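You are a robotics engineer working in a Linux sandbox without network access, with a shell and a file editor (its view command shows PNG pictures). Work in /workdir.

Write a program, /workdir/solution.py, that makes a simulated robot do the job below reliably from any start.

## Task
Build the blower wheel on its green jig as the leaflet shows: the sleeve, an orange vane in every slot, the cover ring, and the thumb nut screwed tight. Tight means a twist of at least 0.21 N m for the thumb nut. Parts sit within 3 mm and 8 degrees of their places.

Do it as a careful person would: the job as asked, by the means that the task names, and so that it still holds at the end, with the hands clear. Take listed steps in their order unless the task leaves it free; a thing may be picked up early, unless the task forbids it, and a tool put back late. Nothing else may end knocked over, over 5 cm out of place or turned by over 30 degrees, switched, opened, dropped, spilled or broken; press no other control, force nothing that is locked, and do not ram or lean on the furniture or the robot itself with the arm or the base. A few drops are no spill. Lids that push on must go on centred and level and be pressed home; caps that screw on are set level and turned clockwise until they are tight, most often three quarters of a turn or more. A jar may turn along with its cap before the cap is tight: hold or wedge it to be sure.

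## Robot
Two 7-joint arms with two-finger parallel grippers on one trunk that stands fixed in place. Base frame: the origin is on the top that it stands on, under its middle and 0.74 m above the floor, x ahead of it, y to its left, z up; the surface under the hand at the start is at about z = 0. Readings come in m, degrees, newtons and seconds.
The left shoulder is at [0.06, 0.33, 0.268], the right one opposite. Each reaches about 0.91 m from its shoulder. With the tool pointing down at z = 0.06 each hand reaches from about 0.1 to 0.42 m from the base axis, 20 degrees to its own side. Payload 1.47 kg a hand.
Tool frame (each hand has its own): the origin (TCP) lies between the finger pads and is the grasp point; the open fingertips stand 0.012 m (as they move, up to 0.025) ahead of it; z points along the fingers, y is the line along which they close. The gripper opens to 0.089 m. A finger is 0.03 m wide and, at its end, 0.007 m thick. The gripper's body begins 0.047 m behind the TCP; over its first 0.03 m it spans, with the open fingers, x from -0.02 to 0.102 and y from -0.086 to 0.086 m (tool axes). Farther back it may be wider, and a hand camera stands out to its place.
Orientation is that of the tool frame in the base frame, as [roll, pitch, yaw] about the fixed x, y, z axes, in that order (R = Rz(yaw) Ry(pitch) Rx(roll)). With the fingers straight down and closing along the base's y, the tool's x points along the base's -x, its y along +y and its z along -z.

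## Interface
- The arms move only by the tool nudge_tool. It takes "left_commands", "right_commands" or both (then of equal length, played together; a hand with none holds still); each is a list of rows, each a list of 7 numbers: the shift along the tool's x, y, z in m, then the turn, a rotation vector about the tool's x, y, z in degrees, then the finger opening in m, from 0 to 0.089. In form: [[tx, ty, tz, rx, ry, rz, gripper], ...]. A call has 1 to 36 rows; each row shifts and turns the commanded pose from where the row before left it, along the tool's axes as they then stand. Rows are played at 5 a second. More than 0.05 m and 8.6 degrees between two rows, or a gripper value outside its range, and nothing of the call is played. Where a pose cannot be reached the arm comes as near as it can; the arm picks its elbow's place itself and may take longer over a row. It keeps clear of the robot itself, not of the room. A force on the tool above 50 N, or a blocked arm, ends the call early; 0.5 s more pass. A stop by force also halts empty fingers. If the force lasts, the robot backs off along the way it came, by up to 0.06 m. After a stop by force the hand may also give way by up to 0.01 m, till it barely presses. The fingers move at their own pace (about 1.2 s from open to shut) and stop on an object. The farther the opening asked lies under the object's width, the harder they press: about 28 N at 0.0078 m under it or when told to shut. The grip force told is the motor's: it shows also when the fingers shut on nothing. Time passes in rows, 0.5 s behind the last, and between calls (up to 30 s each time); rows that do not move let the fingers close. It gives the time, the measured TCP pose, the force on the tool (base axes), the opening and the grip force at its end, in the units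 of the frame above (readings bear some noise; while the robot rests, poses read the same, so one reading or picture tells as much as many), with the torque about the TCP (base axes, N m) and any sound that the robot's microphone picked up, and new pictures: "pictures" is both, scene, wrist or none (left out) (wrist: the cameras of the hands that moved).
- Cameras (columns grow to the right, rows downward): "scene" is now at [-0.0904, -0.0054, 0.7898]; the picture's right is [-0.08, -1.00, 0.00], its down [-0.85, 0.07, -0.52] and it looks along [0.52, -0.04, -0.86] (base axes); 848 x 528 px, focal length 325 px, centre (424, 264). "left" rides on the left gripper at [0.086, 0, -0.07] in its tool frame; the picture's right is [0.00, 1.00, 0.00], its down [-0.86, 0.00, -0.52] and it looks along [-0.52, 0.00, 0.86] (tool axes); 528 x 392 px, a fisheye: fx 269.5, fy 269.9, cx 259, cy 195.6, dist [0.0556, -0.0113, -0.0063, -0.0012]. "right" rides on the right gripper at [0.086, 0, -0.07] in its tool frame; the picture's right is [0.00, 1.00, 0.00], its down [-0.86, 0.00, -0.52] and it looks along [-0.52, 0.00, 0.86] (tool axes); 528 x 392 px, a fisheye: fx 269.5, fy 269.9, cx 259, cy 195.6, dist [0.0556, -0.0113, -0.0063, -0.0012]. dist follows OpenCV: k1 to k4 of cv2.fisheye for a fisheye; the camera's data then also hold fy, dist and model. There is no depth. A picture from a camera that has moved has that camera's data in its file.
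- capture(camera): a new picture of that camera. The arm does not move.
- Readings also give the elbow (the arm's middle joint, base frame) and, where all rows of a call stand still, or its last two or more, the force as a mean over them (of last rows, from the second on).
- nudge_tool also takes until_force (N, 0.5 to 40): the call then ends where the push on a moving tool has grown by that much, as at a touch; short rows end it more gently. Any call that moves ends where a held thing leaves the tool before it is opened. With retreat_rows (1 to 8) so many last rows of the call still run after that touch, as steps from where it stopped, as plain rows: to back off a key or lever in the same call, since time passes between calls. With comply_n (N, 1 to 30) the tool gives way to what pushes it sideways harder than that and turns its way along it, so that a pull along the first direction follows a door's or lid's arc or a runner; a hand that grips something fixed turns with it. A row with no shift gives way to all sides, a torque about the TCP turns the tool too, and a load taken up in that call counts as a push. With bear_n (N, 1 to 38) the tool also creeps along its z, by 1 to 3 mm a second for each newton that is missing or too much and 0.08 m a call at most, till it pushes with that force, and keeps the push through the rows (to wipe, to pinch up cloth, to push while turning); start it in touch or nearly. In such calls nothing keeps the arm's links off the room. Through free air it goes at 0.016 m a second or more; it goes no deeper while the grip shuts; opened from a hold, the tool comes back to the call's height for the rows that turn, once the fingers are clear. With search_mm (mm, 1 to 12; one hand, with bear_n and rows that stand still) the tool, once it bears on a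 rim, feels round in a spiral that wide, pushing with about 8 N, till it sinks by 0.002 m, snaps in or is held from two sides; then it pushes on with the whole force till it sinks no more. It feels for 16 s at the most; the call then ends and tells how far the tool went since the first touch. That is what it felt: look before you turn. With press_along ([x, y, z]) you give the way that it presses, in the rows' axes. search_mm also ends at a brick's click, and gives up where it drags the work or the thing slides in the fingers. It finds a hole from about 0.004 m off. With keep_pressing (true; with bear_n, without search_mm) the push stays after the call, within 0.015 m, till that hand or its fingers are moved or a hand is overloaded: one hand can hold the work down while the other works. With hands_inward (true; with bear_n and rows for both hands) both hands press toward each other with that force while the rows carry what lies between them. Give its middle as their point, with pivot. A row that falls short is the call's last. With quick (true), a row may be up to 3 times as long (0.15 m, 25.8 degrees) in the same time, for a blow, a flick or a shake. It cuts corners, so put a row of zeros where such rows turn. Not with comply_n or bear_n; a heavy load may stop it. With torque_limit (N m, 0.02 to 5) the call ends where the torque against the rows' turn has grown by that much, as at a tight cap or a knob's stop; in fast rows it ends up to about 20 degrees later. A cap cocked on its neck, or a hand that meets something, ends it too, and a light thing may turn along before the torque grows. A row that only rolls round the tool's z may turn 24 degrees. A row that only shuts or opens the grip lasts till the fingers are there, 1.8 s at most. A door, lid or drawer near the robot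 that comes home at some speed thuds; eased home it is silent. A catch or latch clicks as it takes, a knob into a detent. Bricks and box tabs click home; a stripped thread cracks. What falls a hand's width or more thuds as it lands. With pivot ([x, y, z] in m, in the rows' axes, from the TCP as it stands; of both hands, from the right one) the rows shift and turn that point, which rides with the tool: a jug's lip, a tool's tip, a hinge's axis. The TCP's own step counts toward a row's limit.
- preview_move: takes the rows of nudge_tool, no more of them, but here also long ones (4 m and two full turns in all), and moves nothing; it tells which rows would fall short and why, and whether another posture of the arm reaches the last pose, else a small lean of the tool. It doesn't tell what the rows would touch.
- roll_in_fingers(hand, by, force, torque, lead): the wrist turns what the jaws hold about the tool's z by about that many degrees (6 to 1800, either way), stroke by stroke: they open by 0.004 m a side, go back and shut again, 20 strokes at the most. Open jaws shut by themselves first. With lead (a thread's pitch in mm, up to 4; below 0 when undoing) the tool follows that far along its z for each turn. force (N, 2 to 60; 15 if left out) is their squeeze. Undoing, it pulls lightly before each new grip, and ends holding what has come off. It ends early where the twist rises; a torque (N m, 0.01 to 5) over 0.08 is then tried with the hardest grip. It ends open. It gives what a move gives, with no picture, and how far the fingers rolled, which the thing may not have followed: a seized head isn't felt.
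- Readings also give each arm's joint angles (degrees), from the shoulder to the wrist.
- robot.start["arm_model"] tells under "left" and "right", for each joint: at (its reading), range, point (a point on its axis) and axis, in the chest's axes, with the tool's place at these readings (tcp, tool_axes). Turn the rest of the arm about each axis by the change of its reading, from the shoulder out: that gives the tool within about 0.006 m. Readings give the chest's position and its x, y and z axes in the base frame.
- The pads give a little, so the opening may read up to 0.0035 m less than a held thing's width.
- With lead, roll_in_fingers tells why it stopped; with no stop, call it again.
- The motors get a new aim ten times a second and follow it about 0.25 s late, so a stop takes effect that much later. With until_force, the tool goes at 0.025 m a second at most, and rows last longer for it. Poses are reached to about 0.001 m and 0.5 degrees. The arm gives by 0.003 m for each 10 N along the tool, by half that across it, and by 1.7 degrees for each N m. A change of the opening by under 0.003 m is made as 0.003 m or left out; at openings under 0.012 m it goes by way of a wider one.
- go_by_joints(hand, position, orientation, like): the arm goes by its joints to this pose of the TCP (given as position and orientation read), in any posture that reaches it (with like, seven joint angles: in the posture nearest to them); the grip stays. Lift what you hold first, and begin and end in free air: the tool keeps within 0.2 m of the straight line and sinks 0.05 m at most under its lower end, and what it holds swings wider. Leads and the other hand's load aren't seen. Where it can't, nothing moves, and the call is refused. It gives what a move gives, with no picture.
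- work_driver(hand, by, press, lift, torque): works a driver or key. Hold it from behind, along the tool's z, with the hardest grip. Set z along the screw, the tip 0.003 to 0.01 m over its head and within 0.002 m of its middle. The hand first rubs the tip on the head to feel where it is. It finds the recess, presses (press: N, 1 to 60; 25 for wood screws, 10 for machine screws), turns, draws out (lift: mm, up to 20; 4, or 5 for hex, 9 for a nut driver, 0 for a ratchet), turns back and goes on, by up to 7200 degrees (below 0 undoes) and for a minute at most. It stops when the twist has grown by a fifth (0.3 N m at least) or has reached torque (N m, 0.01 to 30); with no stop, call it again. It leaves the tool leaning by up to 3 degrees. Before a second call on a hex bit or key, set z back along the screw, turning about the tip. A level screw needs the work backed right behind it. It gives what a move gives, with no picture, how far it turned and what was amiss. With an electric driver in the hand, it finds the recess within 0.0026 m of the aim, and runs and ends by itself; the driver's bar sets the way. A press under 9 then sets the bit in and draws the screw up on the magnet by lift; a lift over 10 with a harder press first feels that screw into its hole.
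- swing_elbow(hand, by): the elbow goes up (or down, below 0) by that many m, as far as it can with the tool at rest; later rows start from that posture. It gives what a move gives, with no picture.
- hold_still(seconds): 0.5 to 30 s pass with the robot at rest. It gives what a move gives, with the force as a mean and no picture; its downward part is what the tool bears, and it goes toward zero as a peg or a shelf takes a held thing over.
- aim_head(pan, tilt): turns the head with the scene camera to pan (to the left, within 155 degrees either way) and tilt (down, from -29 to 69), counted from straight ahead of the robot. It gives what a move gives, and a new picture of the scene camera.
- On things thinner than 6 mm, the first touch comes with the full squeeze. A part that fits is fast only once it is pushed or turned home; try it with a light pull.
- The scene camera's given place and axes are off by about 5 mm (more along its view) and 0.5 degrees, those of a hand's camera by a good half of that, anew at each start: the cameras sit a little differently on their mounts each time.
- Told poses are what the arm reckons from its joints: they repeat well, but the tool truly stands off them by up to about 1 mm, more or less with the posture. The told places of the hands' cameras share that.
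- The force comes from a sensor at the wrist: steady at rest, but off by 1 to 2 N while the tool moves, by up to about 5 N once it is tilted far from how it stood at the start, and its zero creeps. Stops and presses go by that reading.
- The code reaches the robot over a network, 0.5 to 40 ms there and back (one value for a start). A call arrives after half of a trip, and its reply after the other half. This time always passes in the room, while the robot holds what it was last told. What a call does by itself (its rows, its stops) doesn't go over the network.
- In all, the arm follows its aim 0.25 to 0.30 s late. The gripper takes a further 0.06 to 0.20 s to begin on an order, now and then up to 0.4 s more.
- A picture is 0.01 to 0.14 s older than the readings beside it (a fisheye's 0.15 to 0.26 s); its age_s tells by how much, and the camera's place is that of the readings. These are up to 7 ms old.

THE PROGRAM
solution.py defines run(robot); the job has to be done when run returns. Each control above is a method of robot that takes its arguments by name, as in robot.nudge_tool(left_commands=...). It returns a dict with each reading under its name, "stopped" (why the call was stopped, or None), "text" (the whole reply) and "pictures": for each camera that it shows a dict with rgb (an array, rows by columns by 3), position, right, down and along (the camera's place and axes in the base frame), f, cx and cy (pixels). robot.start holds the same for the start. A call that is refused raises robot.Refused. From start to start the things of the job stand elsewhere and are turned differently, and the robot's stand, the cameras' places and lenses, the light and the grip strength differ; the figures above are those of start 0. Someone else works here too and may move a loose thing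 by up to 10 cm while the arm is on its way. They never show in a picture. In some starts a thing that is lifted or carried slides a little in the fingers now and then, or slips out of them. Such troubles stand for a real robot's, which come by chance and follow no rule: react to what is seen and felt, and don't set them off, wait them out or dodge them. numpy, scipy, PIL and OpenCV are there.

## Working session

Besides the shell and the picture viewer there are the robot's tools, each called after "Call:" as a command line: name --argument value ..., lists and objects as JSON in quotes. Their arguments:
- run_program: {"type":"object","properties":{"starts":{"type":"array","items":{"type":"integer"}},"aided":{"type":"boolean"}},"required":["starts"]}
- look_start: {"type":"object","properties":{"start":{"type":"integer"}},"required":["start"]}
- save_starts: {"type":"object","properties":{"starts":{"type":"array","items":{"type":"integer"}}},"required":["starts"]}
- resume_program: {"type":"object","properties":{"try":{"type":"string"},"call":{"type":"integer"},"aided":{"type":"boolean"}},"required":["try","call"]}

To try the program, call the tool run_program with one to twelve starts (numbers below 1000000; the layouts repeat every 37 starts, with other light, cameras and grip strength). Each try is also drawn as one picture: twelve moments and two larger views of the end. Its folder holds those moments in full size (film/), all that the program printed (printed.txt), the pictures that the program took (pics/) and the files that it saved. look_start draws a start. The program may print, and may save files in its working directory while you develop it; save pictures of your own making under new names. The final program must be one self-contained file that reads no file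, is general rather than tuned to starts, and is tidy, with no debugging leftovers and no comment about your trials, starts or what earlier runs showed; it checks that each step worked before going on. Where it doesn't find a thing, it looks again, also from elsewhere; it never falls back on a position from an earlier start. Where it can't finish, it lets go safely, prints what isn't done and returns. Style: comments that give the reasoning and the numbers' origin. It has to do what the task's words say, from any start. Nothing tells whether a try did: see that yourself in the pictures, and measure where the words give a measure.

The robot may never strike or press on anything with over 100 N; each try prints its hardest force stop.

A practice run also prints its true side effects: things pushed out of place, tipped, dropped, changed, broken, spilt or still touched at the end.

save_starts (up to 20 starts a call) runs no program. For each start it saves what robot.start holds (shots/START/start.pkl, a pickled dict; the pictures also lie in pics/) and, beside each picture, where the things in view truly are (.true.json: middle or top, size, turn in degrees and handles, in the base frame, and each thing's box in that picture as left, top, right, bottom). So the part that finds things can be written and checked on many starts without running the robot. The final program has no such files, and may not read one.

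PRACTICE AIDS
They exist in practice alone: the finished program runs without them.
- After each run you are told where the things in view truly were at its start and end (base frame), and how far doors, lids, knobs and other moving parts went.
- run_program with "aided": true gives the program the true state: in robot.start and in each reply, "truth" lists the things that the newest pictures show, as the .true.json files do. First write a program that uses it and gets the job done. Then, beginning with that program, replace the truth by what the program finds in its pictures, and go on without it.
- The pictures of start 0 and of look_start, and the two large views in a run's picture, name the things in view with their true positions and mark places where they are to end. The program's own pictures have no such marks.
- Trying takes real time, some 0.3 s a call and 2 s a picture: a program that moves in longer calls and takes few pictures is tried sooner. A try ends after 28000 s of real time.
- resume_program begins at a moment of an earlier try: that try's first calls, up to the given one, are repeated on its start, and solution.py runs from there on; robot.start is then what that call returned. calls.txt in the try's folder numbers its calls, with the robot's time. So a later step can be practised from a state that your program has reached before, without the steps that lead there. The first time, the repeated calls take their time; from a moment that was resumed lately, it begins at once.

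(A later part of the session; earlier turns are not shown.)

```bash
cd /workdir; ls; ls dev; wc -l dev/*.py; cat dev/build.sh; cat dev/p1_vision.py
```

```text
__pycache__
dev
pics
runs
shots
solution.py
start0
tab.py
build.sh
chk.py
crop.py
dl.py
e1.py
g1.py
g2.py
g3.py
geo.py
held.py
lib0.py
mont.py
p1_vision.py
p2_motion.py
p3_job.py
p3_job_v1.py
rep.py
t1.py
t2.py
t3.py
    0 dev/chk.py
   12 dev/crop.py
   18 dev/dl.py
   35 dev/e1.py
   25 dev/g1.py
   38 dev/g2.py
   25 dev/g3.py
   40 dev/geo.py
   17 dev/held.py
   44 dev/lib0.py
   14 dev/mont.py
  477 dev/p1_vision.py
  155 dev/p2_motion.py
  408 dev/p3_job.py
  318 dev/p3_job_v1.py
   27 dev/rep.py
   32 dev/t1.py
   12 dev/t2.py
    7 dev/t3.py
 1704 total
#!/bin/bash
cd /workdir
cat dev/p1_vision.py dev/p2_motion.py dev/p3_job.py > solution.py
if [ "$1" = final ]; then sed -i '/# dev$/d' solution.py; fi
python3 -m py_compile solution.py && (python3 -m pyflakes solution.py 2>/dev/null; wc -l solution.py)
"""Build the blower wheel on its jig: sleeve, twelve vanes, cover ring, thumb nut.

The right arm does the work and its hand camera does the measuring. The camera's mount is
first calibrated on the wheel's disc. Every part is looked at just before it is gripped,
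looked at again in the fingers, and lowered by feel; its seat is checked by depth and by eye.
Lengths are in m, angles in degrees, places in the base frame (the table is z = 0).
"""
from dataclasses import dataclass, replace
from itertools import product

import cv2
import numpy as np
from scipy.optimize import least_squares, minimize
from scipy.spatial.transform import Rotation
import pickle, time  # dev
np.set_printoptions(suppress=True, linewidth=200, precision=4)  # dev
LOG = open('log.txt', 'w', buffering=1)  # dev
def log(*a): print(*a, file=LOG)  # dev
def mm(v): return np.round(np.asarray(v, float) * 1000, 2)  # dev
CALLS = [0]  # dev
class Counted:  # dev
    def __init__(s, r): s._r = r  # dev
    def __getattr__(s, n):  # dev
        a = getattr(s._r, n)  # dev
        if n in ('start', 'Refused'): return a  # dev
        def f(**k): CALLS[0] += 1; return a(**k)  # dev
        return f  # dev
def save(reply, b, tag):  # dev
    log(f'  {CALLS[0]} look', tag)  # dev
    d = dict(tag=tag, place=b.hand.felt_place, axes=b.hand.felt_axes, mount=b.mount, disc=b.disc, turn=b.turn, truth=reply.get('truth'))  # dev
    p = dict(reply['pictures']['right']); d['png'] = cv2.imencode('.png', p.pop('rgb'))[1]; d['pic'] = p  # dev
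    pickle.dump(d, open(f'm{CALLS[0]:03d}.pkl', 'wb'))  # dev

# The kit's sizes, measured in hand camera pictures and by touch.
DISC_RADIUS, DISC_TOP = 0.075, 0.025
SPINDLE_TOP = 0.097
SLOTS, SLOT_RADIUS, SLOT_SLANT = 12, 0.058, 35.0  # slant: against the disc's radius
POCKET_TOP = 0.032  # each slot is a raised pocket with a 1.2 mm chamfer all round
VANE_WIDTH, VANE_THICK, VANE_HEIGHT = 0.026, 0.002, 0.042
VANE_HOLD = 0.0145  # how far the fingertips reach down past a vane's top
RACK_FLOOR, RACK_TOP = 0.006, 0.014
RACK_PITCH = 0.056, 0.038  # three pockets along the vanes' width, four across
LEAFLET_WIDTH, LEAFLET_HEIGHT, LEAFLET_RUN, LEAFLET_DEPTH = 0.42, 0.265, 0.134, 0.193


@dataclass(frozen=True)
class Part:
    """A part with a bore that goes onto the spindle."""
    name: str
    radius: float  # of the round top that the fingers take
    height: float
    seat: float  # height of its foot in the finished wheel
    hold: float  # how far the fingertips reach down past its top


SLEEVE = Part("sleeve", 0.009, 0.042, DISC_TOP, 0.020)
RING = Part("cover ring", 0.011, 0.017, DISC_TOP + 0.042, 0.012)
NUT = Part("thumb nut", 0.0145, 0.014, DISC_TOP + 0.042 + 0.017, 0.011)
BORE = 0.0043  # radius; the spindle's is 0.004
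RING_INNER, RING_OUTER, RING_PLATE = 0.050, 0.075, 0.003

# The part of the table where the kit can lie: x from, x to, y from, y to.
BENCH = (-0.02, 0.58, -0.62, 0.28)
UP = np.array([0.0, 0.0, 1.0])


def heading(angle):
    """Level unit vectors at these angles from the base's x."""
    a = np.radians(angle)
    return np.stack([np.cos(a), np.sin(a), np.zeros_like(a)], -1)


def bearing(v):
    return float(np.degrees(np.arctan2(v[1], v[0])))


def wrap(angle, period=360.0):
    return (angle + period / 2) % period - period / 2


def at_height(p, z):
    return np.array([p[0], p[1], z], float)


def apart(a, b):
    return float(np.hypot(a[0] - b[0], a[1] - b[1]))


# ------------------------------------------------------------------ seeing

class View:
    """One picture with its camera's geometry and the colour maps made from it."""

    def __init__(self, picture, mount=None):
        self.told_origin = np.array(picture["position"], float)
        axes = np.column_stack([picture["right"], picture["down"], picture["along"]])
        self.told_axes = Rotation.from_matrix(axes).as_matrix()
        self.focal = np.array([picture["f"], picture.get("fy", picture["f"])])
        self.centre = np.array([picture["cx"], picture["cy"]])
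        self.dist = picture["dist"] if picture.get("model") == "fisheye" else None
        self.set_mount(np.zeros(6) if mount is None else mount)

        # Most of any picture is grey (table, walls, robot), which tells the colour cast.
        rgb = np.asarray(picture["rgb"], np.float32)
        flat = rgb[::4, ::4].reshape(-1, 3)
        grey = flat[(np.ptp(flat, axis=1) < 0.25 * flat[:, 1]) & (flat[:, 1] > 50)]
        if len(grey):
            rgb = rgb / np.median(grey / grey[:, 1:2], axis=0)
        r, g, b = np.moveaxis(rgb, -1, 0)
        self.light = (r + g) / 2  # the parts are warm, the table is bluish
        self.warmth, self.redness = r - b, r - g
        self.tint = np.clip((r - g) / (r + 15), 0.05, 0.4)  # as redness, but shadows hardly change it
        # Typical colours: vane (140, 65, 25), nut (160, 120, 30), jig (45, 100, 60).
        self.orange = np.float32((r - g > 0.34 * r) & (r - b > 0.58 * r) & (g - b > 0.1 * r) & (r > 35))
        self.yellow = np.float32((r - g < 0.36 * r) & (g - b > 0.32 * r) & (r > g) & (r > 40))
        self.green = np.float32((g - r > 0.25 * g) & (g - b > 0.2 * g) & (g > 25))

    def set_mount(self, mount):
        """Correct the told pose by a shift and a rotation vector in the camera's own axes."""
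        self.origin = self.told_origin + self.told_axes @ mount[:3]
        self.axes = self.told_axes @ Rotation.from_rotvec(mount[3:]).as_matrix()

    def _stretch(self, angle):
        return np.polyval([*self.dist[::-1], 1.0], angle ** 2)

    def pixels(self, points):
        q = (np.asarray(points, float) - self.origin) @ self.axes
        if self.dist is None:
            return q[..., :2] / np.maximum(q[..., 2:], 1e-6) * self.focal + self.centre
        off = np.hypot(q[..., 0], q[..., 1]) + 1e-12
        angle = np.minimum(np.arctan2(off, q[..., 2]), 1.35)  # the lens model ends there
        return q[..., :2] * (angle * self._stretch(angle) / off)[..., None] * self.focal + self.centre

    def rays(self, pixels):
        m = (np.asarray(pixels, float) - self.centre) / self.focal
        if self.dist is None:
            return np.concatenate([m, np.ones_like(m[..., :1])], -1) @ self.axes.T
        off = np.hypot(m[..., 0], m[..., 1]) + 1e-12
        angle = off
        for _ in range(10):
            angle = off / self._stretch(angle)
        q = np.concatenate([m * (np.sin(angle) / off)[..., None], np.cos(angle)[..., None]], -1)
        return q @ self.axes.T

    def on_plane(self, pixels, point, normal=UP):
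        rays = self.rays(pixels)
        return self.origin + rays * (((point - self.origin) @ normal) / (rays @ normal))[..., None]

    def sample(self, image, points, outside=0.0):
        """Values of one of the colour maps where these points show."""
        uv = self.pixels(points).astype(np.float32)
        grid = uv.reshape(-1, uv.shape[-2], 2)
        values = cv2.remap(image, grid[..., 0], grid[..., 1], cv2.INTER_LINEAR, borderValue=outside)
        return values.reshape(uv.shape[:-1])


def level_grid(area, z, step):
    x, y = np.meshgrid(np.arange(area[0], area[1], step), np.arange(area[2], area[3], step), indexing="ij")
    return np.stack([x, y, np.full_like(x, z)], -1)


def square(p, half):
    return p[0] - half, p[0] + half, p[1] - half, p[1] + half


def shifted(image, step, radius, count=12):
    """Copies of a top view, each read this far off in one of several directions."""
    size = image.shape[::-1]
    return np.array([cv2.warpAffine(image, np.float32([[1, 0, -dy], [0, 1, -dx]]), size)
                     for dx, dy, _ in heading(np.arange(count) * 360 / count) * radius / step])


def peaks(score, grid, least, spacing, most=6):
    score, found = score.copy(), []
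    while len(found) < most and score.max() > least:
        i = np.unravel_index(score.argmax(), score.shape)
        found.append((float(score[i]), grid[i]))
        score[np.linalg.norm(grid - grid[i], axis=-1) < spacing] = -np.inf
    return found


def spot_jig(view):
    """The jig's middle to about a centimetre: a green collar round something that is not."""
    step = 0.003
    grid = level_grid(BENCH, 0.012, step)
    green = view.sample(view.green, grid)
    collar = shifted(cv2.dilate(green, np.ones((3, 3))), step, 0.079, 36).mean(0)
    score = collar - shifted(green, step, 0.05).mean(0)
    found = peaks(cv2.GaussianBlur(score, (0, 0), 1), grid, 0.3, 0.1, 1)
    return found[0][1] if found else None


def spot_part(view, part, area=BENCH):
    """Places where the part may stand, best first: rings brighter than their inside and outside."""
    if part is RING:
        z, step, radii, least = RING_PLATE, 0.003, (0.040, 0.062, 0.084), 0.25
    elif part is NUT:
        z, step, radii, least = part.height, 0.0015, (0.0, 0.0095, 0.024), 0.4
    else:
        z, step, radii, least = part.height, 0.001, (0.001, 0.0066, 0.0125), 0.06
    grid = level_grid(area, z, step)
    light = np.log(view.sample(view.light, grid, 255.0) + 15)
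    image = view.sample(view.yellow, grid) if part is NUT else light
    inner, band, outer = (shifted(image, step, r) for r in radii)
    if part is NUT:
        # A nut printed on the leaflet has paper round it, which is brighter than the nut.
        paper = np.median(shifted(light, step, radii[2]) - shifted(light, step, radii[1]), axis=0) > 0.35
        score = cv2.GaussianBlur(band.mean(0) - outer.mean(0), (0, 0), 1) - paper
    else:
        # Spokes, glints and neighbours may spoil a few directions, the ring's more than the sleeve's.
        score = np.sort(np.minimum(band - inner, band - outer), axis=0)[4 if part is RING else 1]
    return [(s, at_height(p, part.height)) for s, p in peaks(score, grid, least, 2 * radii[1])]


def edge_offsets(profiles, offsets, blur=2.5):
    """Where each row of values falls most steeply, and by how much it falls there."""
    smooth = cv2.GaussianBlur(np.float32(profiles), (0, 1), blur)
    fall = -np.gradient(smooth, axis=1)
    best = np.clip(np.nan_to_num(fall[:, 2:-2]).argmax(1) + 2, 2, len(offsets) - 3)
    rows = np.arange(len(fall))
    a, b, c = (fall[rows, best + k] for k in (-1, 0, 1))
    fine = np.clip(0.5 * (a - c) / np.minimum(a - 2 * b + c, -1e-6), -1, 1)
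    return offsets[best] + fine * (offsets[1] - offsets[0]), b * blur * 2.5


def circle_edge(view, image, centre, radius, reach, sign=1, axes=np.eye(3), count=60):
    """Points on a circle's edge where the image falls (sign 1) or rises (-1) outward."""
    spokes = heading(np.arange(count) * 360 / count) @ axes.T
    offsets = np.linspace(-reach, reach, 41)
    profiles = view.sample(image, centre + spokes[:, None] * (radius + offsets)[:, None], np.nan)
    found, fall = edge_offsets(sign * profiles, offsets)
    good = np.isfinite(profiles).all(1) & (fall > 0.3 * np.percentile(np.nan_to_num(fall), 75)) & (fall > 2)
    return (centre + spokes * (radius + found)[:, None])[good]


def fit_circles(view, centre, circles, axes=np.eye(3)):
    """Fit circles (image, height over centre, radius, sign) that share one axis.

    Returns the middle and, for each circle, the share of it that lies where it should.
    """
    centre, shares = np.array(centre, float), []
    for reach, slack in ((0.0025, 0.0006), (0.002, 0.0003), (0.0015, 0.0002)):
        edges = [(circle_edge(view, image, centre + axes[:, 2] * dz, radius, reach, sign, axes) - centre) @ axes
                 for image, dz, radius, sign in circles]
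        if sum(map(len, edges)) < 20:
            return centre, [0.0] * len(circles)

        def misses(shift):
            return [np.linalg.norm(e[:, :2] - shift, axis=1) - c[2] for e, c in zip(edges, circles)]

        shift = least_squares(lambda s: np.concatenate(misses(s)) / slack, [0.0, 0.0],
                              loss="cauchy", x_scale=0.001).x
        shares = [float((abs(m) < 0.0006).sum() / 60) for m in misses(shift)]
        centre = centre + axes[:, :2] @ shift
    return centre, shares


def measure_top(view, part, guess, within=0.010, axes=np.eye(3)):
    """The middle of the part's top face near the guess, and how well its bore and its outline fit.

    The dark bore shows against any background; the outline does not.
    """
    step = 0.0005
    grid = guess + level_grid(square((0, 0), within + 0.008), 0.0, step) @ axes.T
    light = np.log(view.sample(view.light, grid, 255.0) + 15)
    score = np.sort(shifted(light, step, 0.0064), axis=0)[1] - shifted(light, step, 0.0022).mean(0)
    score[np.linalg.norm(grid - guess, axis=-1) > within] = 0
    if score.max() < 0.15:
        return guess, 0.0, 0.0
    outline = view.warmth if part is NUT else view.light
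    centre, shares = fit_circles(view, grid.reshape(-1, 3)[score.argmax()],
                                 [(view.light, 0, BORE, -1), (outline, 0, part.radius, 1)], axes)
    return centre, *shares


def spoke_angle(view, centre):
    """Direction of one of the ring's three spokes; centre is the middle of its plate."""
    angles = np.arange(0.0, 360.0)
    points = centre + heading(angles)[:, None] * np.linspace(0.028, 0.045, 8)[:, None]
    light = view.sample(view.light, points).mean(1)
    folded = np.median(light.reshape(3, 120), axis=0)
    return bearing((np.maximum(folded - np.percentile(folded, 80), 0) @ heading(3 * angles[:120]))) / 3


def slot_pose(centre, turn, k):
    """Middle of slot k's floor and the direction of its length."""
    angle = turn + 360 / SLOTS * k
    return at_height(centre, DISC_TOP) + SLOT_RADIUS * heading(angle), angle + SLOT_SLANT


def slot_profiles(view, centre, turn, k, along, across):
    middle, direction = slot_pose(centre, turn, k)
    # The dark mouth of a slot lies under its chamfer.
    points = (at_height(middle, POCKET_TOP - 0.001) + heading(direction) * along[:, None, None]
              + heading(direction + 90) * across[:, None])
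    return points, view.sample(view.light, points, np.nan)


def disc_turn(view, centre):
    """How the ring of slots is turned, to about half a degree: where it lies darkest."""
    turns = np.arange(-15, 15, 0.5)
    along, across = np.linspace(-0.011, 0.011, 8), np.array([-0.0023, 0.0, 0.0023])
    darkness = [np.nanmean([slot_profiles(view, centre, t, k, along, across)[1] @ [1, -2, 1] for k in range(SLOTS)])
                for t in turns]
    return float(turns[np.argmax(darkness)])


def slot_marks(view, centre, turn, slots):
    """(slot, pixel) pairs on the dark middle lines of those slots that show well."""
    marks = []
    across = np.linspace(-0.005, 0.005, 101)
    offsets = across[25:-25]
    kernel = np.where(abs(offsets) < 0.0012, -1.0, 0.0) + np.where(abs(abs(offsets) - 0.0018) < 0.0006, 1.0, 0.0)
    for k in slots:
        middle, direction = slot_pose(centre, turn, k)
        sight = view.origin - middle
        if abs(sight @ heading(direction + 90)) > 0.5 * sight[2]:
            continue  # seen too much from the side, where a lit wall shifts the dark line
        for half in (-0.007, 0.007):
            points, light = slot_profiles(view, centre, turn, k, half + np.linspace(-0.004, 0.004, 9), across)
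            profile = light.mean(0)
            if not np.isfinite(profile).all() or view.sample(view.tint, points).mean(0).max() > 0.22:
                continue  # outside the picture, or behind a vane
            i = int(np.convolve(profile, kernel - kernel.mean(), "valid").argmax())
            if 0 < i < len(offsets) - 1 and profile[25 + i] < 0.8 * np.percentile(profile, 80):
                marks.append((k, view.pixels(points[4, 25 + i])))
    return marks


def fit_disc(views, centre, turn, mount, slots=range(SLOTS), calibrate=False):
    """Fit the disc's rim and slots in these views; with calibrate, the camera's mount too.

    Returns the middle, the turn, the mount and the share of rim points that fit.
    """
    x = np.r_[centre[:2], np.radians(turn), mount]
    free = np.arange(9 if calibrate else 3)
    prior = np.r_[x[:3], np.zeros(6)]
    # The mount is said to be off by some 3 mm and 0.3 degrees; a known disc stays
    # within 1 mm, but has 2 degrees of play on its jig.
    spread = np.r_[(0.02, 0.02, 0.1) if calibrate else (0.001, 0.001, 0.04), [0.004] * 3, [0.006] * 3]
    share = 0.0
    for reach in (0.012, 0.005, 0.002, 0.002) if calibrate else (0.003, 0.002):
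        seen = []
        for view in views:
            view.set_mount(x[3:])
            rim = circle_edge(view, view.light, at_height(x, DISC_TOP), DISC_RADIUS, reach, count=120)
            marks = slot_marks(view, x[:2], np.degrees(x[2]), slots) if reach < 0.003 else []
            seen.append((view, view.pixels(rim), marks))

        def misses(values):
            x[free] = values
            rims, lines = [], [np.zeros(0)]
            for view, rim, marks in seen:
                view.set_mount(x[3:])
                rims.append(np.linalg.norm(view.on_plane(rim, DISC_TOP * UP)[:, :2] - x[:2], axis=1) - DISC_RADIUS)
                if marks:
                    angles = np.degrees(x[2]) + 360 / SLOTS * np.array([k for k, _ in marks])
                    points = view.on_plane(np.array([uv for _, uv in marks]), (POCKET_TOP - 0.001) * UP)
                    off = points - at_height(x, 0) - SLOT_RADIUS * heading(angles)
                    lines.append((off * heading(angles + SLOT_SLANT + 90)).sum(1))
            return np.concatenate(rims), np.concatenate(lines)

        def costs(values):
            # Stray points count ever less; neighbouring points err together, hence the 0.3.
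            off = np.concatenate(misses(values)) / (reach / 10)
            return np.r_[0.3 * np.sign(off) * np.sqrt(np.log1p(off ** 2)), ((x - prior) / spread)[free]]

        fit = least_squares(costs, x[free].copy(), x_scale=0.001)
        share = float((abs(misses(fit.x)[0]) < 0.0005).sum() / (120 * len(views)))
        if calibrate and reach == 0.005:
            x[2] = prior[2] = np.radians(disc_turn(views[0], x[:2]))
    return at_height(x, DISC_TOP), float(np.degrees(x[2])), x[3:], share


def rack_feet(pose):
    """Middles of the vanes' feet in a rack at this x, y and direction."""
    along, across = np.meshgrid(RACK_PITCH[0] * np.arange(-1, 2), RACK_PITCH[1] * np.arange(-1.5, 2))
    return (at_height(pose, RACK_FLOOR) + along.reshape(-1, 1) * heading(pose[2])
            + across.reshape(-1, 1) * heading(pose[2] + 90))


def vane_shows(view, foot, direction):
    """How much of an upright vane's upper half is orange there (0 to 1); nan outside the picture."""
    face = (foot + np.linspace(0.022, VANE_HEIGHT - 0.003, 6)[:, None, None] * UP
            + np.linspace(-0.010, 0.010, 7)[:, None] * heading(direction))
    return float(view.sample(view.orange, face, np.nan).mean())


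def vane_contrast(view, feet, direction):
    """How much redder the picture is just inside the upright vanes' outlines than just outside."""
    u, n = heading(direction), heading(direction + 90)
    sight = feet + 0.03 * UP - view.origin
    facing, ahead = np.sign(sight @ n)[:, None], np.sign(sight @ u)[:, None]
    steps = np.linspace(-1, 1, 5)[:, None, None]
    # The outline runs along the far top edge and two diagonally opposite upright edges.
    corner = VANE_WIDTH / 2 * ahead * u - VANE_THICK / 2 * facing * n
    edges = [(feet + VANE_HEIGHT * UP + VANE_THICK / 2 * facing * n + 0.010 * steps * u, u, UP)]
    edges += [(feet + end * corner + (0.027 + 0.011 * steps) * UP, UP, end * corner) for end in (1, -1)]
    total = 0.0
    for points, run, outward in edges:
        normal = np.cross(sight, run)
        normal *= np.sign((normal * outward).sum(1, keepdims=True)) / np.linalg.norm(normal, axis=1, keepdims=True)
        margin = normal * np.linalg.norm(sight, axis=1, keepdims=True) * 1.2 / view.focal[0]
        fall = view.sample(view.redness, points - margin, np.nan) - view.sample(view.redness, points + margin, np.nan)
        # Seen edge on, a vane is a mere line.
        total += np.nansum(fall * (abs(sight @ n) > 0.2 * np.linalg.norm(sight, axis=1)))
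    return total


def fit_rack(views, free):
    """x, y and direction of the rack, or None; free(points) tells where on the table it can be."""
    step = 0.002
    grid = level_grid(BENCH, 0.0, step)
    heights = np.linspace(RACK_TOP + 0.004, RACK_FLOOR + VANE_HEIGHT - 0.003, 5)
    # Over a vane's foot it is orange at every height.
    solid = sum(np.min([view.sample(view.orange, grid + z * UP) for z in heights], axis=0) for view in views)
    solid = cv2.GaussianBlur(np.float32(solid * free(grid)), (0, 0), 1)
    best = (0.0, None)
    for direction in range(-90, 90, 3):
        points = rack_feet((0, 0, direction))[:, None] + np.linspace(-0.01, 0.01, 5)[:, None] * heading(direction)
        kernel = np.zeros((101, 101), np.float32)
        kernel[tuple(np.round(points[..., :2].reshape(-1, 2) / step).astype(int).T + 50)] = 1
        score = cv2.filter2D(solid, -1, kernel, borderType=cv2.BORDER_CONSTANT)
        if score.max() > best[0]:
            best = (score.max(), np.r_[grid.reshape(-1, 3)[score.argmax(), :2], direction])
    if best[0] < 2:
        return None
    return minimize(lambda p: -sum(vane_contrast(view, rack_feet(p), p[2]) for view in views), best[1],
                    method="Nelder-Mead", options={"initial_simplex": best[1] + np.r_[[[0, 0, 0]], np.diag([0.002, 0.002, 1.5])],
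                                                   "xatol": 1e-4, "maxfev": 120}).x


def vane_corner(view, corner, axes):
    """How far a held vane's near lower corner lies from where it is expected, along the tool's y and z.

    The camera sees the vane edge on, as a red stripe that ends at that corner.
    """
    across, down = np.linspace(-0.004, 0.004, 41), np.linspace(-0.016, 0.024, 161)
    image = view.sample(view.tint, corner + across[:, None, None] * axes[:, 1] + down[:, None] * axes[:, 2])
    stripe = image[:, down < -0.009].mean(1)
    stripe = stripe - np.percentile(stripe, 20)
    if stripe.max() < 0.1:
        return None
    y = np.average(across, weights=np.maximum(stripe - stripe.max() / 2, 0))
    return np.array([y, edge_offsets(image[None, abs(across - y) < 0.0012].mean(1), down, blur=4)[0][0]])


def fit_leaflet(views, jig):
    """Middle of the leaflet's front foot and the direction it leans to, or None.

    It is a bright sheet behind the jig, so its outline is laid where inside outshines outside.
    """
    half = LEAFLET_WIDTH / 2
    t = np.linspace(0.02, 0.98, 30)
    # Points along the foot and the lower part of both sides: across, share of the way up.
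    border = np.r_[np.c_[(2 * t - 1) * half, 0 * t], np.c_[0 * t + half, t / 2], np.c_[0 * t - half, t / 2]]
    inward = np.repeat([[0, 1 / 0.3], [-1, 0], [1, 0]], len(t), axis=0)
    logs = [np.log(view.light + 15) for view in views]

    def contrast(poses, margin):
        poses = np.atleast_2d(poses)
        rise = heading(poses[:, 2]) * LEAFLET_RUN + LEAFLET_HEIGHT * UP
        total = 0.0
        for view, image in zip(views, logs):
            inside, outside = (view.sample(image, (poses * [1, 1, 0])[:, None] + b[:, 1:] * rise[:, None]
                                           + b[:, :1] * heading(poses[:, 2] + 90)[:, None], np.nan)
                               for b in (border + inward * margin, border - inward * margin))
            total = total + np.clip(np.nan_to_num(inside - outside), -0.6, 0.6).mean(1)
        return total

    poses = np.array([(x, y, a) for x in np.arange(jig[0] + 0.10, jig[0] + 0.33, 0.01)
                      for y in np.arange(jig[1] - 0.2, jig[1] + 0.2, 0.0125) for a in range(-20, 21, 4)])
    best = poses[contrast(poses, 0.012).argmax()]
    fit = minimize(lambda p: -(contrast(p, 0.003) + contrast(p, 0.008))[0] / 2, best, method="Nelder-Mead",
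                   options={"initial_simplex": best + np.r_[[[0, 0, 0]], np.diag([0.006, 0.008, 2])], "maxfev": 120})
    log('leaflet', fit.x, -fit.fun)  # dev
    return (at_height(fit.x, 0.0), float(fit.x[2])) if -fit.fun > 0.25 else None
```

```bash
cd /workdir; cat dev/p2_motion.py
```

```text
# ------------------------------------------------------------------ moving

SHOULDER = np.array([0.06, -0.33, 0.0])  # the right arm's foot
WIDE = 0.089  # the gripper's full opening
TIP = 0.025  # fingertips ahead of the TCP at openings up to 0.04
TRAVEL = 0.16  # TCP height at which a held vane or ring clears the spindle
# The elbow folds no further once the wrist is this near the shoulder's axis, so nearer
# places are reached by leaning the wrist outward. WRIST is its distance from the TCP.
FOLD, WRIST = 0.18, 0.265


class Trouble(Exception):
    """A step did not work out."""


class Dropped(Trouble):
    """What was held has left the fingers."""


@dataclass(frozen=True)
class Pose:
    """A TCP place, the direction in which the camera lies from it, and the wrist's lean that way and sideways.

    The yaw is not wrapped, so that it also tells how far the last joint is wound.
    """
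    place: np.ndarray
    yaw: float
    lean: float = 0.0
    roll: float = 0.0

    @property
    def axes(self):
        return Rotation.from_euler("xyz", [180 + self.roll, self.lean, self.yaw], degrees=True).as_matrix()

    @property
    def winding(self):
        """About the last joint's angle, which ends at 175 degrees either way."""
        return bearing(self.place - SHOULDER) - self.yaw

    @property
    def in_reach(self):
        wrist = self.place - WRIST * self.axes[:, 2]
        return apart(wrist, SHOULDER) > FOLD and abs(self.winding) < 155

    def at(self, z):
        return replace(self, place=at_height(self.place, z))

    def moved(self, shift):
        return replace(self, place=self.place + shift)


def posed(place, axes, about):
    """The pose with these tool axes whose yaw is nearest to the one given."""
    roll, lean, yaw = Rotation.from_matrix(axes).as_euler("xyz", degrees=True)
    return Pose(place, about + wrap(yaw - about), lean, wrap(roll - 180))


def unwound(place, yaw):
    """The same direction, given so that the last joint is wound least."""
    return bearing(place - SHOULDER) + wrap(yaw - bearing(place - SHOULDER))


def arc(start, goal, stride=1, shoulder=SHOULDER):
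    """Poses on the way from start to goal that swing round the shoulder, not past it."""
    a, b = (np.array([apart(pose.place, shoulder), bearing(pose.place - shoulder), pose.place[2], pose.yaw, pose.lean, pose.roll])
            for pose in (start, goal))
    count = int(max(abs(b - a) / [0.04, 2.3 / max(a[0], b[0]), 0.04, 7.5, 7.5, 7.5]) / stride) + 1
    return [Pose(shoulder + r * heading(angle) + z * UP, *angles) for r, angle, z, *angles in np.linspace(a, b, count + 1)[1:]]


class Hand:
    """One arm. Rows are steps from the commanded pose, so that pose is kept track of here."""

    def __init__(self, robot, side):
        self.robot, self.side = robot, side
        self.mirror = 1 if side == "right" else -1  # the left arm and its joints are a mirror image
        self.shoulder = SHOULDER * [1, self.mirror, 1]
        self.settle(robot.start)
        self.asked = min(self.opening, WIDE)

    def take(self, reply):
        def reading(name):
            return np.array(reply[f"{self.side}_{name}"], float)

        self.felt_place = reading("position")
        self.felt_axes = Rotation.from_euler("xyz", reading("orientation"), degrees=True).as_matrix()
        self.force, self.opening = reading("wrist_force"), float(reading("opening"))
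        self.last_joint = float(reading("joint angles")[6])
        self.reply, self.torque = reply, reading("ft_torque")  # dev

    def settle(self, reply):
        """After a call that did not end on its last row, go on from where the hand is."""
        self.take(reply)
        self.place, self.axes = self.felt_place, self.felt_axes
        self.pose = posed(self.place, self.axes, bearing(self.place - self.shoulder) - self.mirror * self.last_joint)

    def rows(self, poses, opening, step, turn_step=8.4):
        """Rows through the poses, and the track after each of them."""
        rows, ends, place, axes = [], [], self.place, self.axes
        for pose in poses:
            turn = Rotation.from_matrix(axes.T @ pose.axes).as_rotvec()
            count = int(max(np.linalg.norm(pose.place - place) / step, np.degrees(np.linalg.norm(turn)) / turn_step)) + 1
            shift = (pose.place - place) / count
            for _ in range(count):
                rows.append([float(v) for v in (*(shift @ axes), *np.degrees(turn / count), opening)])
                place, axes = place + shift, axes @ Rotation.from_rotvec(turn / count).as_matrix()
                ends.append((place, axes, pose))
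        return rows, ends

    def reaches(self, poses):
        rows, _ = self.rows(poses, self.asked, step=1.0, turn_step=90)
        text = self.robot.preview_move(**{self.side + "_commands": rows[:36]})["text"]
        self.text = text  # dev
        if "fall short" in text: log('   preview:', len(rows), text[:200].replace('\n', ' '))  # dev
        return "fall short" not in text

    def follow(self, poses, opening=None, rest=0, step=0.045, **options):
        """Go through the poses; returns why the hand stopped on the way, or None."""
        self.asked = self.asked if opening is None else opening
        rows, ends = self.rows(poses, self.asked, step)
        rows += [[0.0] * 6 + [self.asked]] * rest
        ends += [(self.place, self.axes, self.pose) if not ends else ends[-1]] * rest
        for first in range(0, len(rows), 36):
            reply = self.robot.nudge_tool(**{self.side + "_commands": rows[first:first + 36]}, **options)
            self.take(reply)
            self.place, self.axes, self.pose = ends[:first + 36][-1]
            miss = self.felt_place - self.place
            log(f"  {CALLS[0]} t={reply['time_s']:.0f} p={mm(self.felt_place)} y={self.pose.yaw:.0f} l={self.pose.lean:.0f} e={mm(miss).round(1)} F={self.force} T={self.torque} op={self.opening} q7={reply[self.side + '_joint angles'][6]}", (reply['stopped'] or '')[:150])  # dev
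            if reply["stopped"] or "bear_n" in options or np.linalg.norm(miss) > 0.006:
                self.settle(reply)
                if "left the tool" in (reply["stopped"] or ""):
                    raise Dropped("it slipped out of the fingers")
                return reply["stopped"] or (None if "bear_n" in options else "the arm fell short")
            # Each move ends some 0.3 mm off by chance, so a reading corrects the track only in part.
            if np.linalg.norm(self.force) < 2.5:
                self.place = self.place + 0.35 * miss
                self.axes = self.axes @ Rotation.from_rotvec(
                    0.35 * Rotation.from_matrix(self.axes.T @ self.felt_axes).as_rotvec()).as_matrix()
        return None

    def go(self, *poses, **options):
        """A move through free air, where any stop is a trouble."""
        stop = self.follow(poses, **options)
        if stop:
            raise Trouble(f"a move was cut short ({stop})")

    def lower(self, pose, force=4.0, step=0.002):
        """Feel the way to the pose; returns how far above it the hand met something."""
        stop = self.follow([pose], step=step, until_force=force)
        return max(self.felt_place[2] - pose.place[2], 0.0) if stop else 0.0

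    def grip(self, opening):
        self.follow([], opening, rest=2)
```

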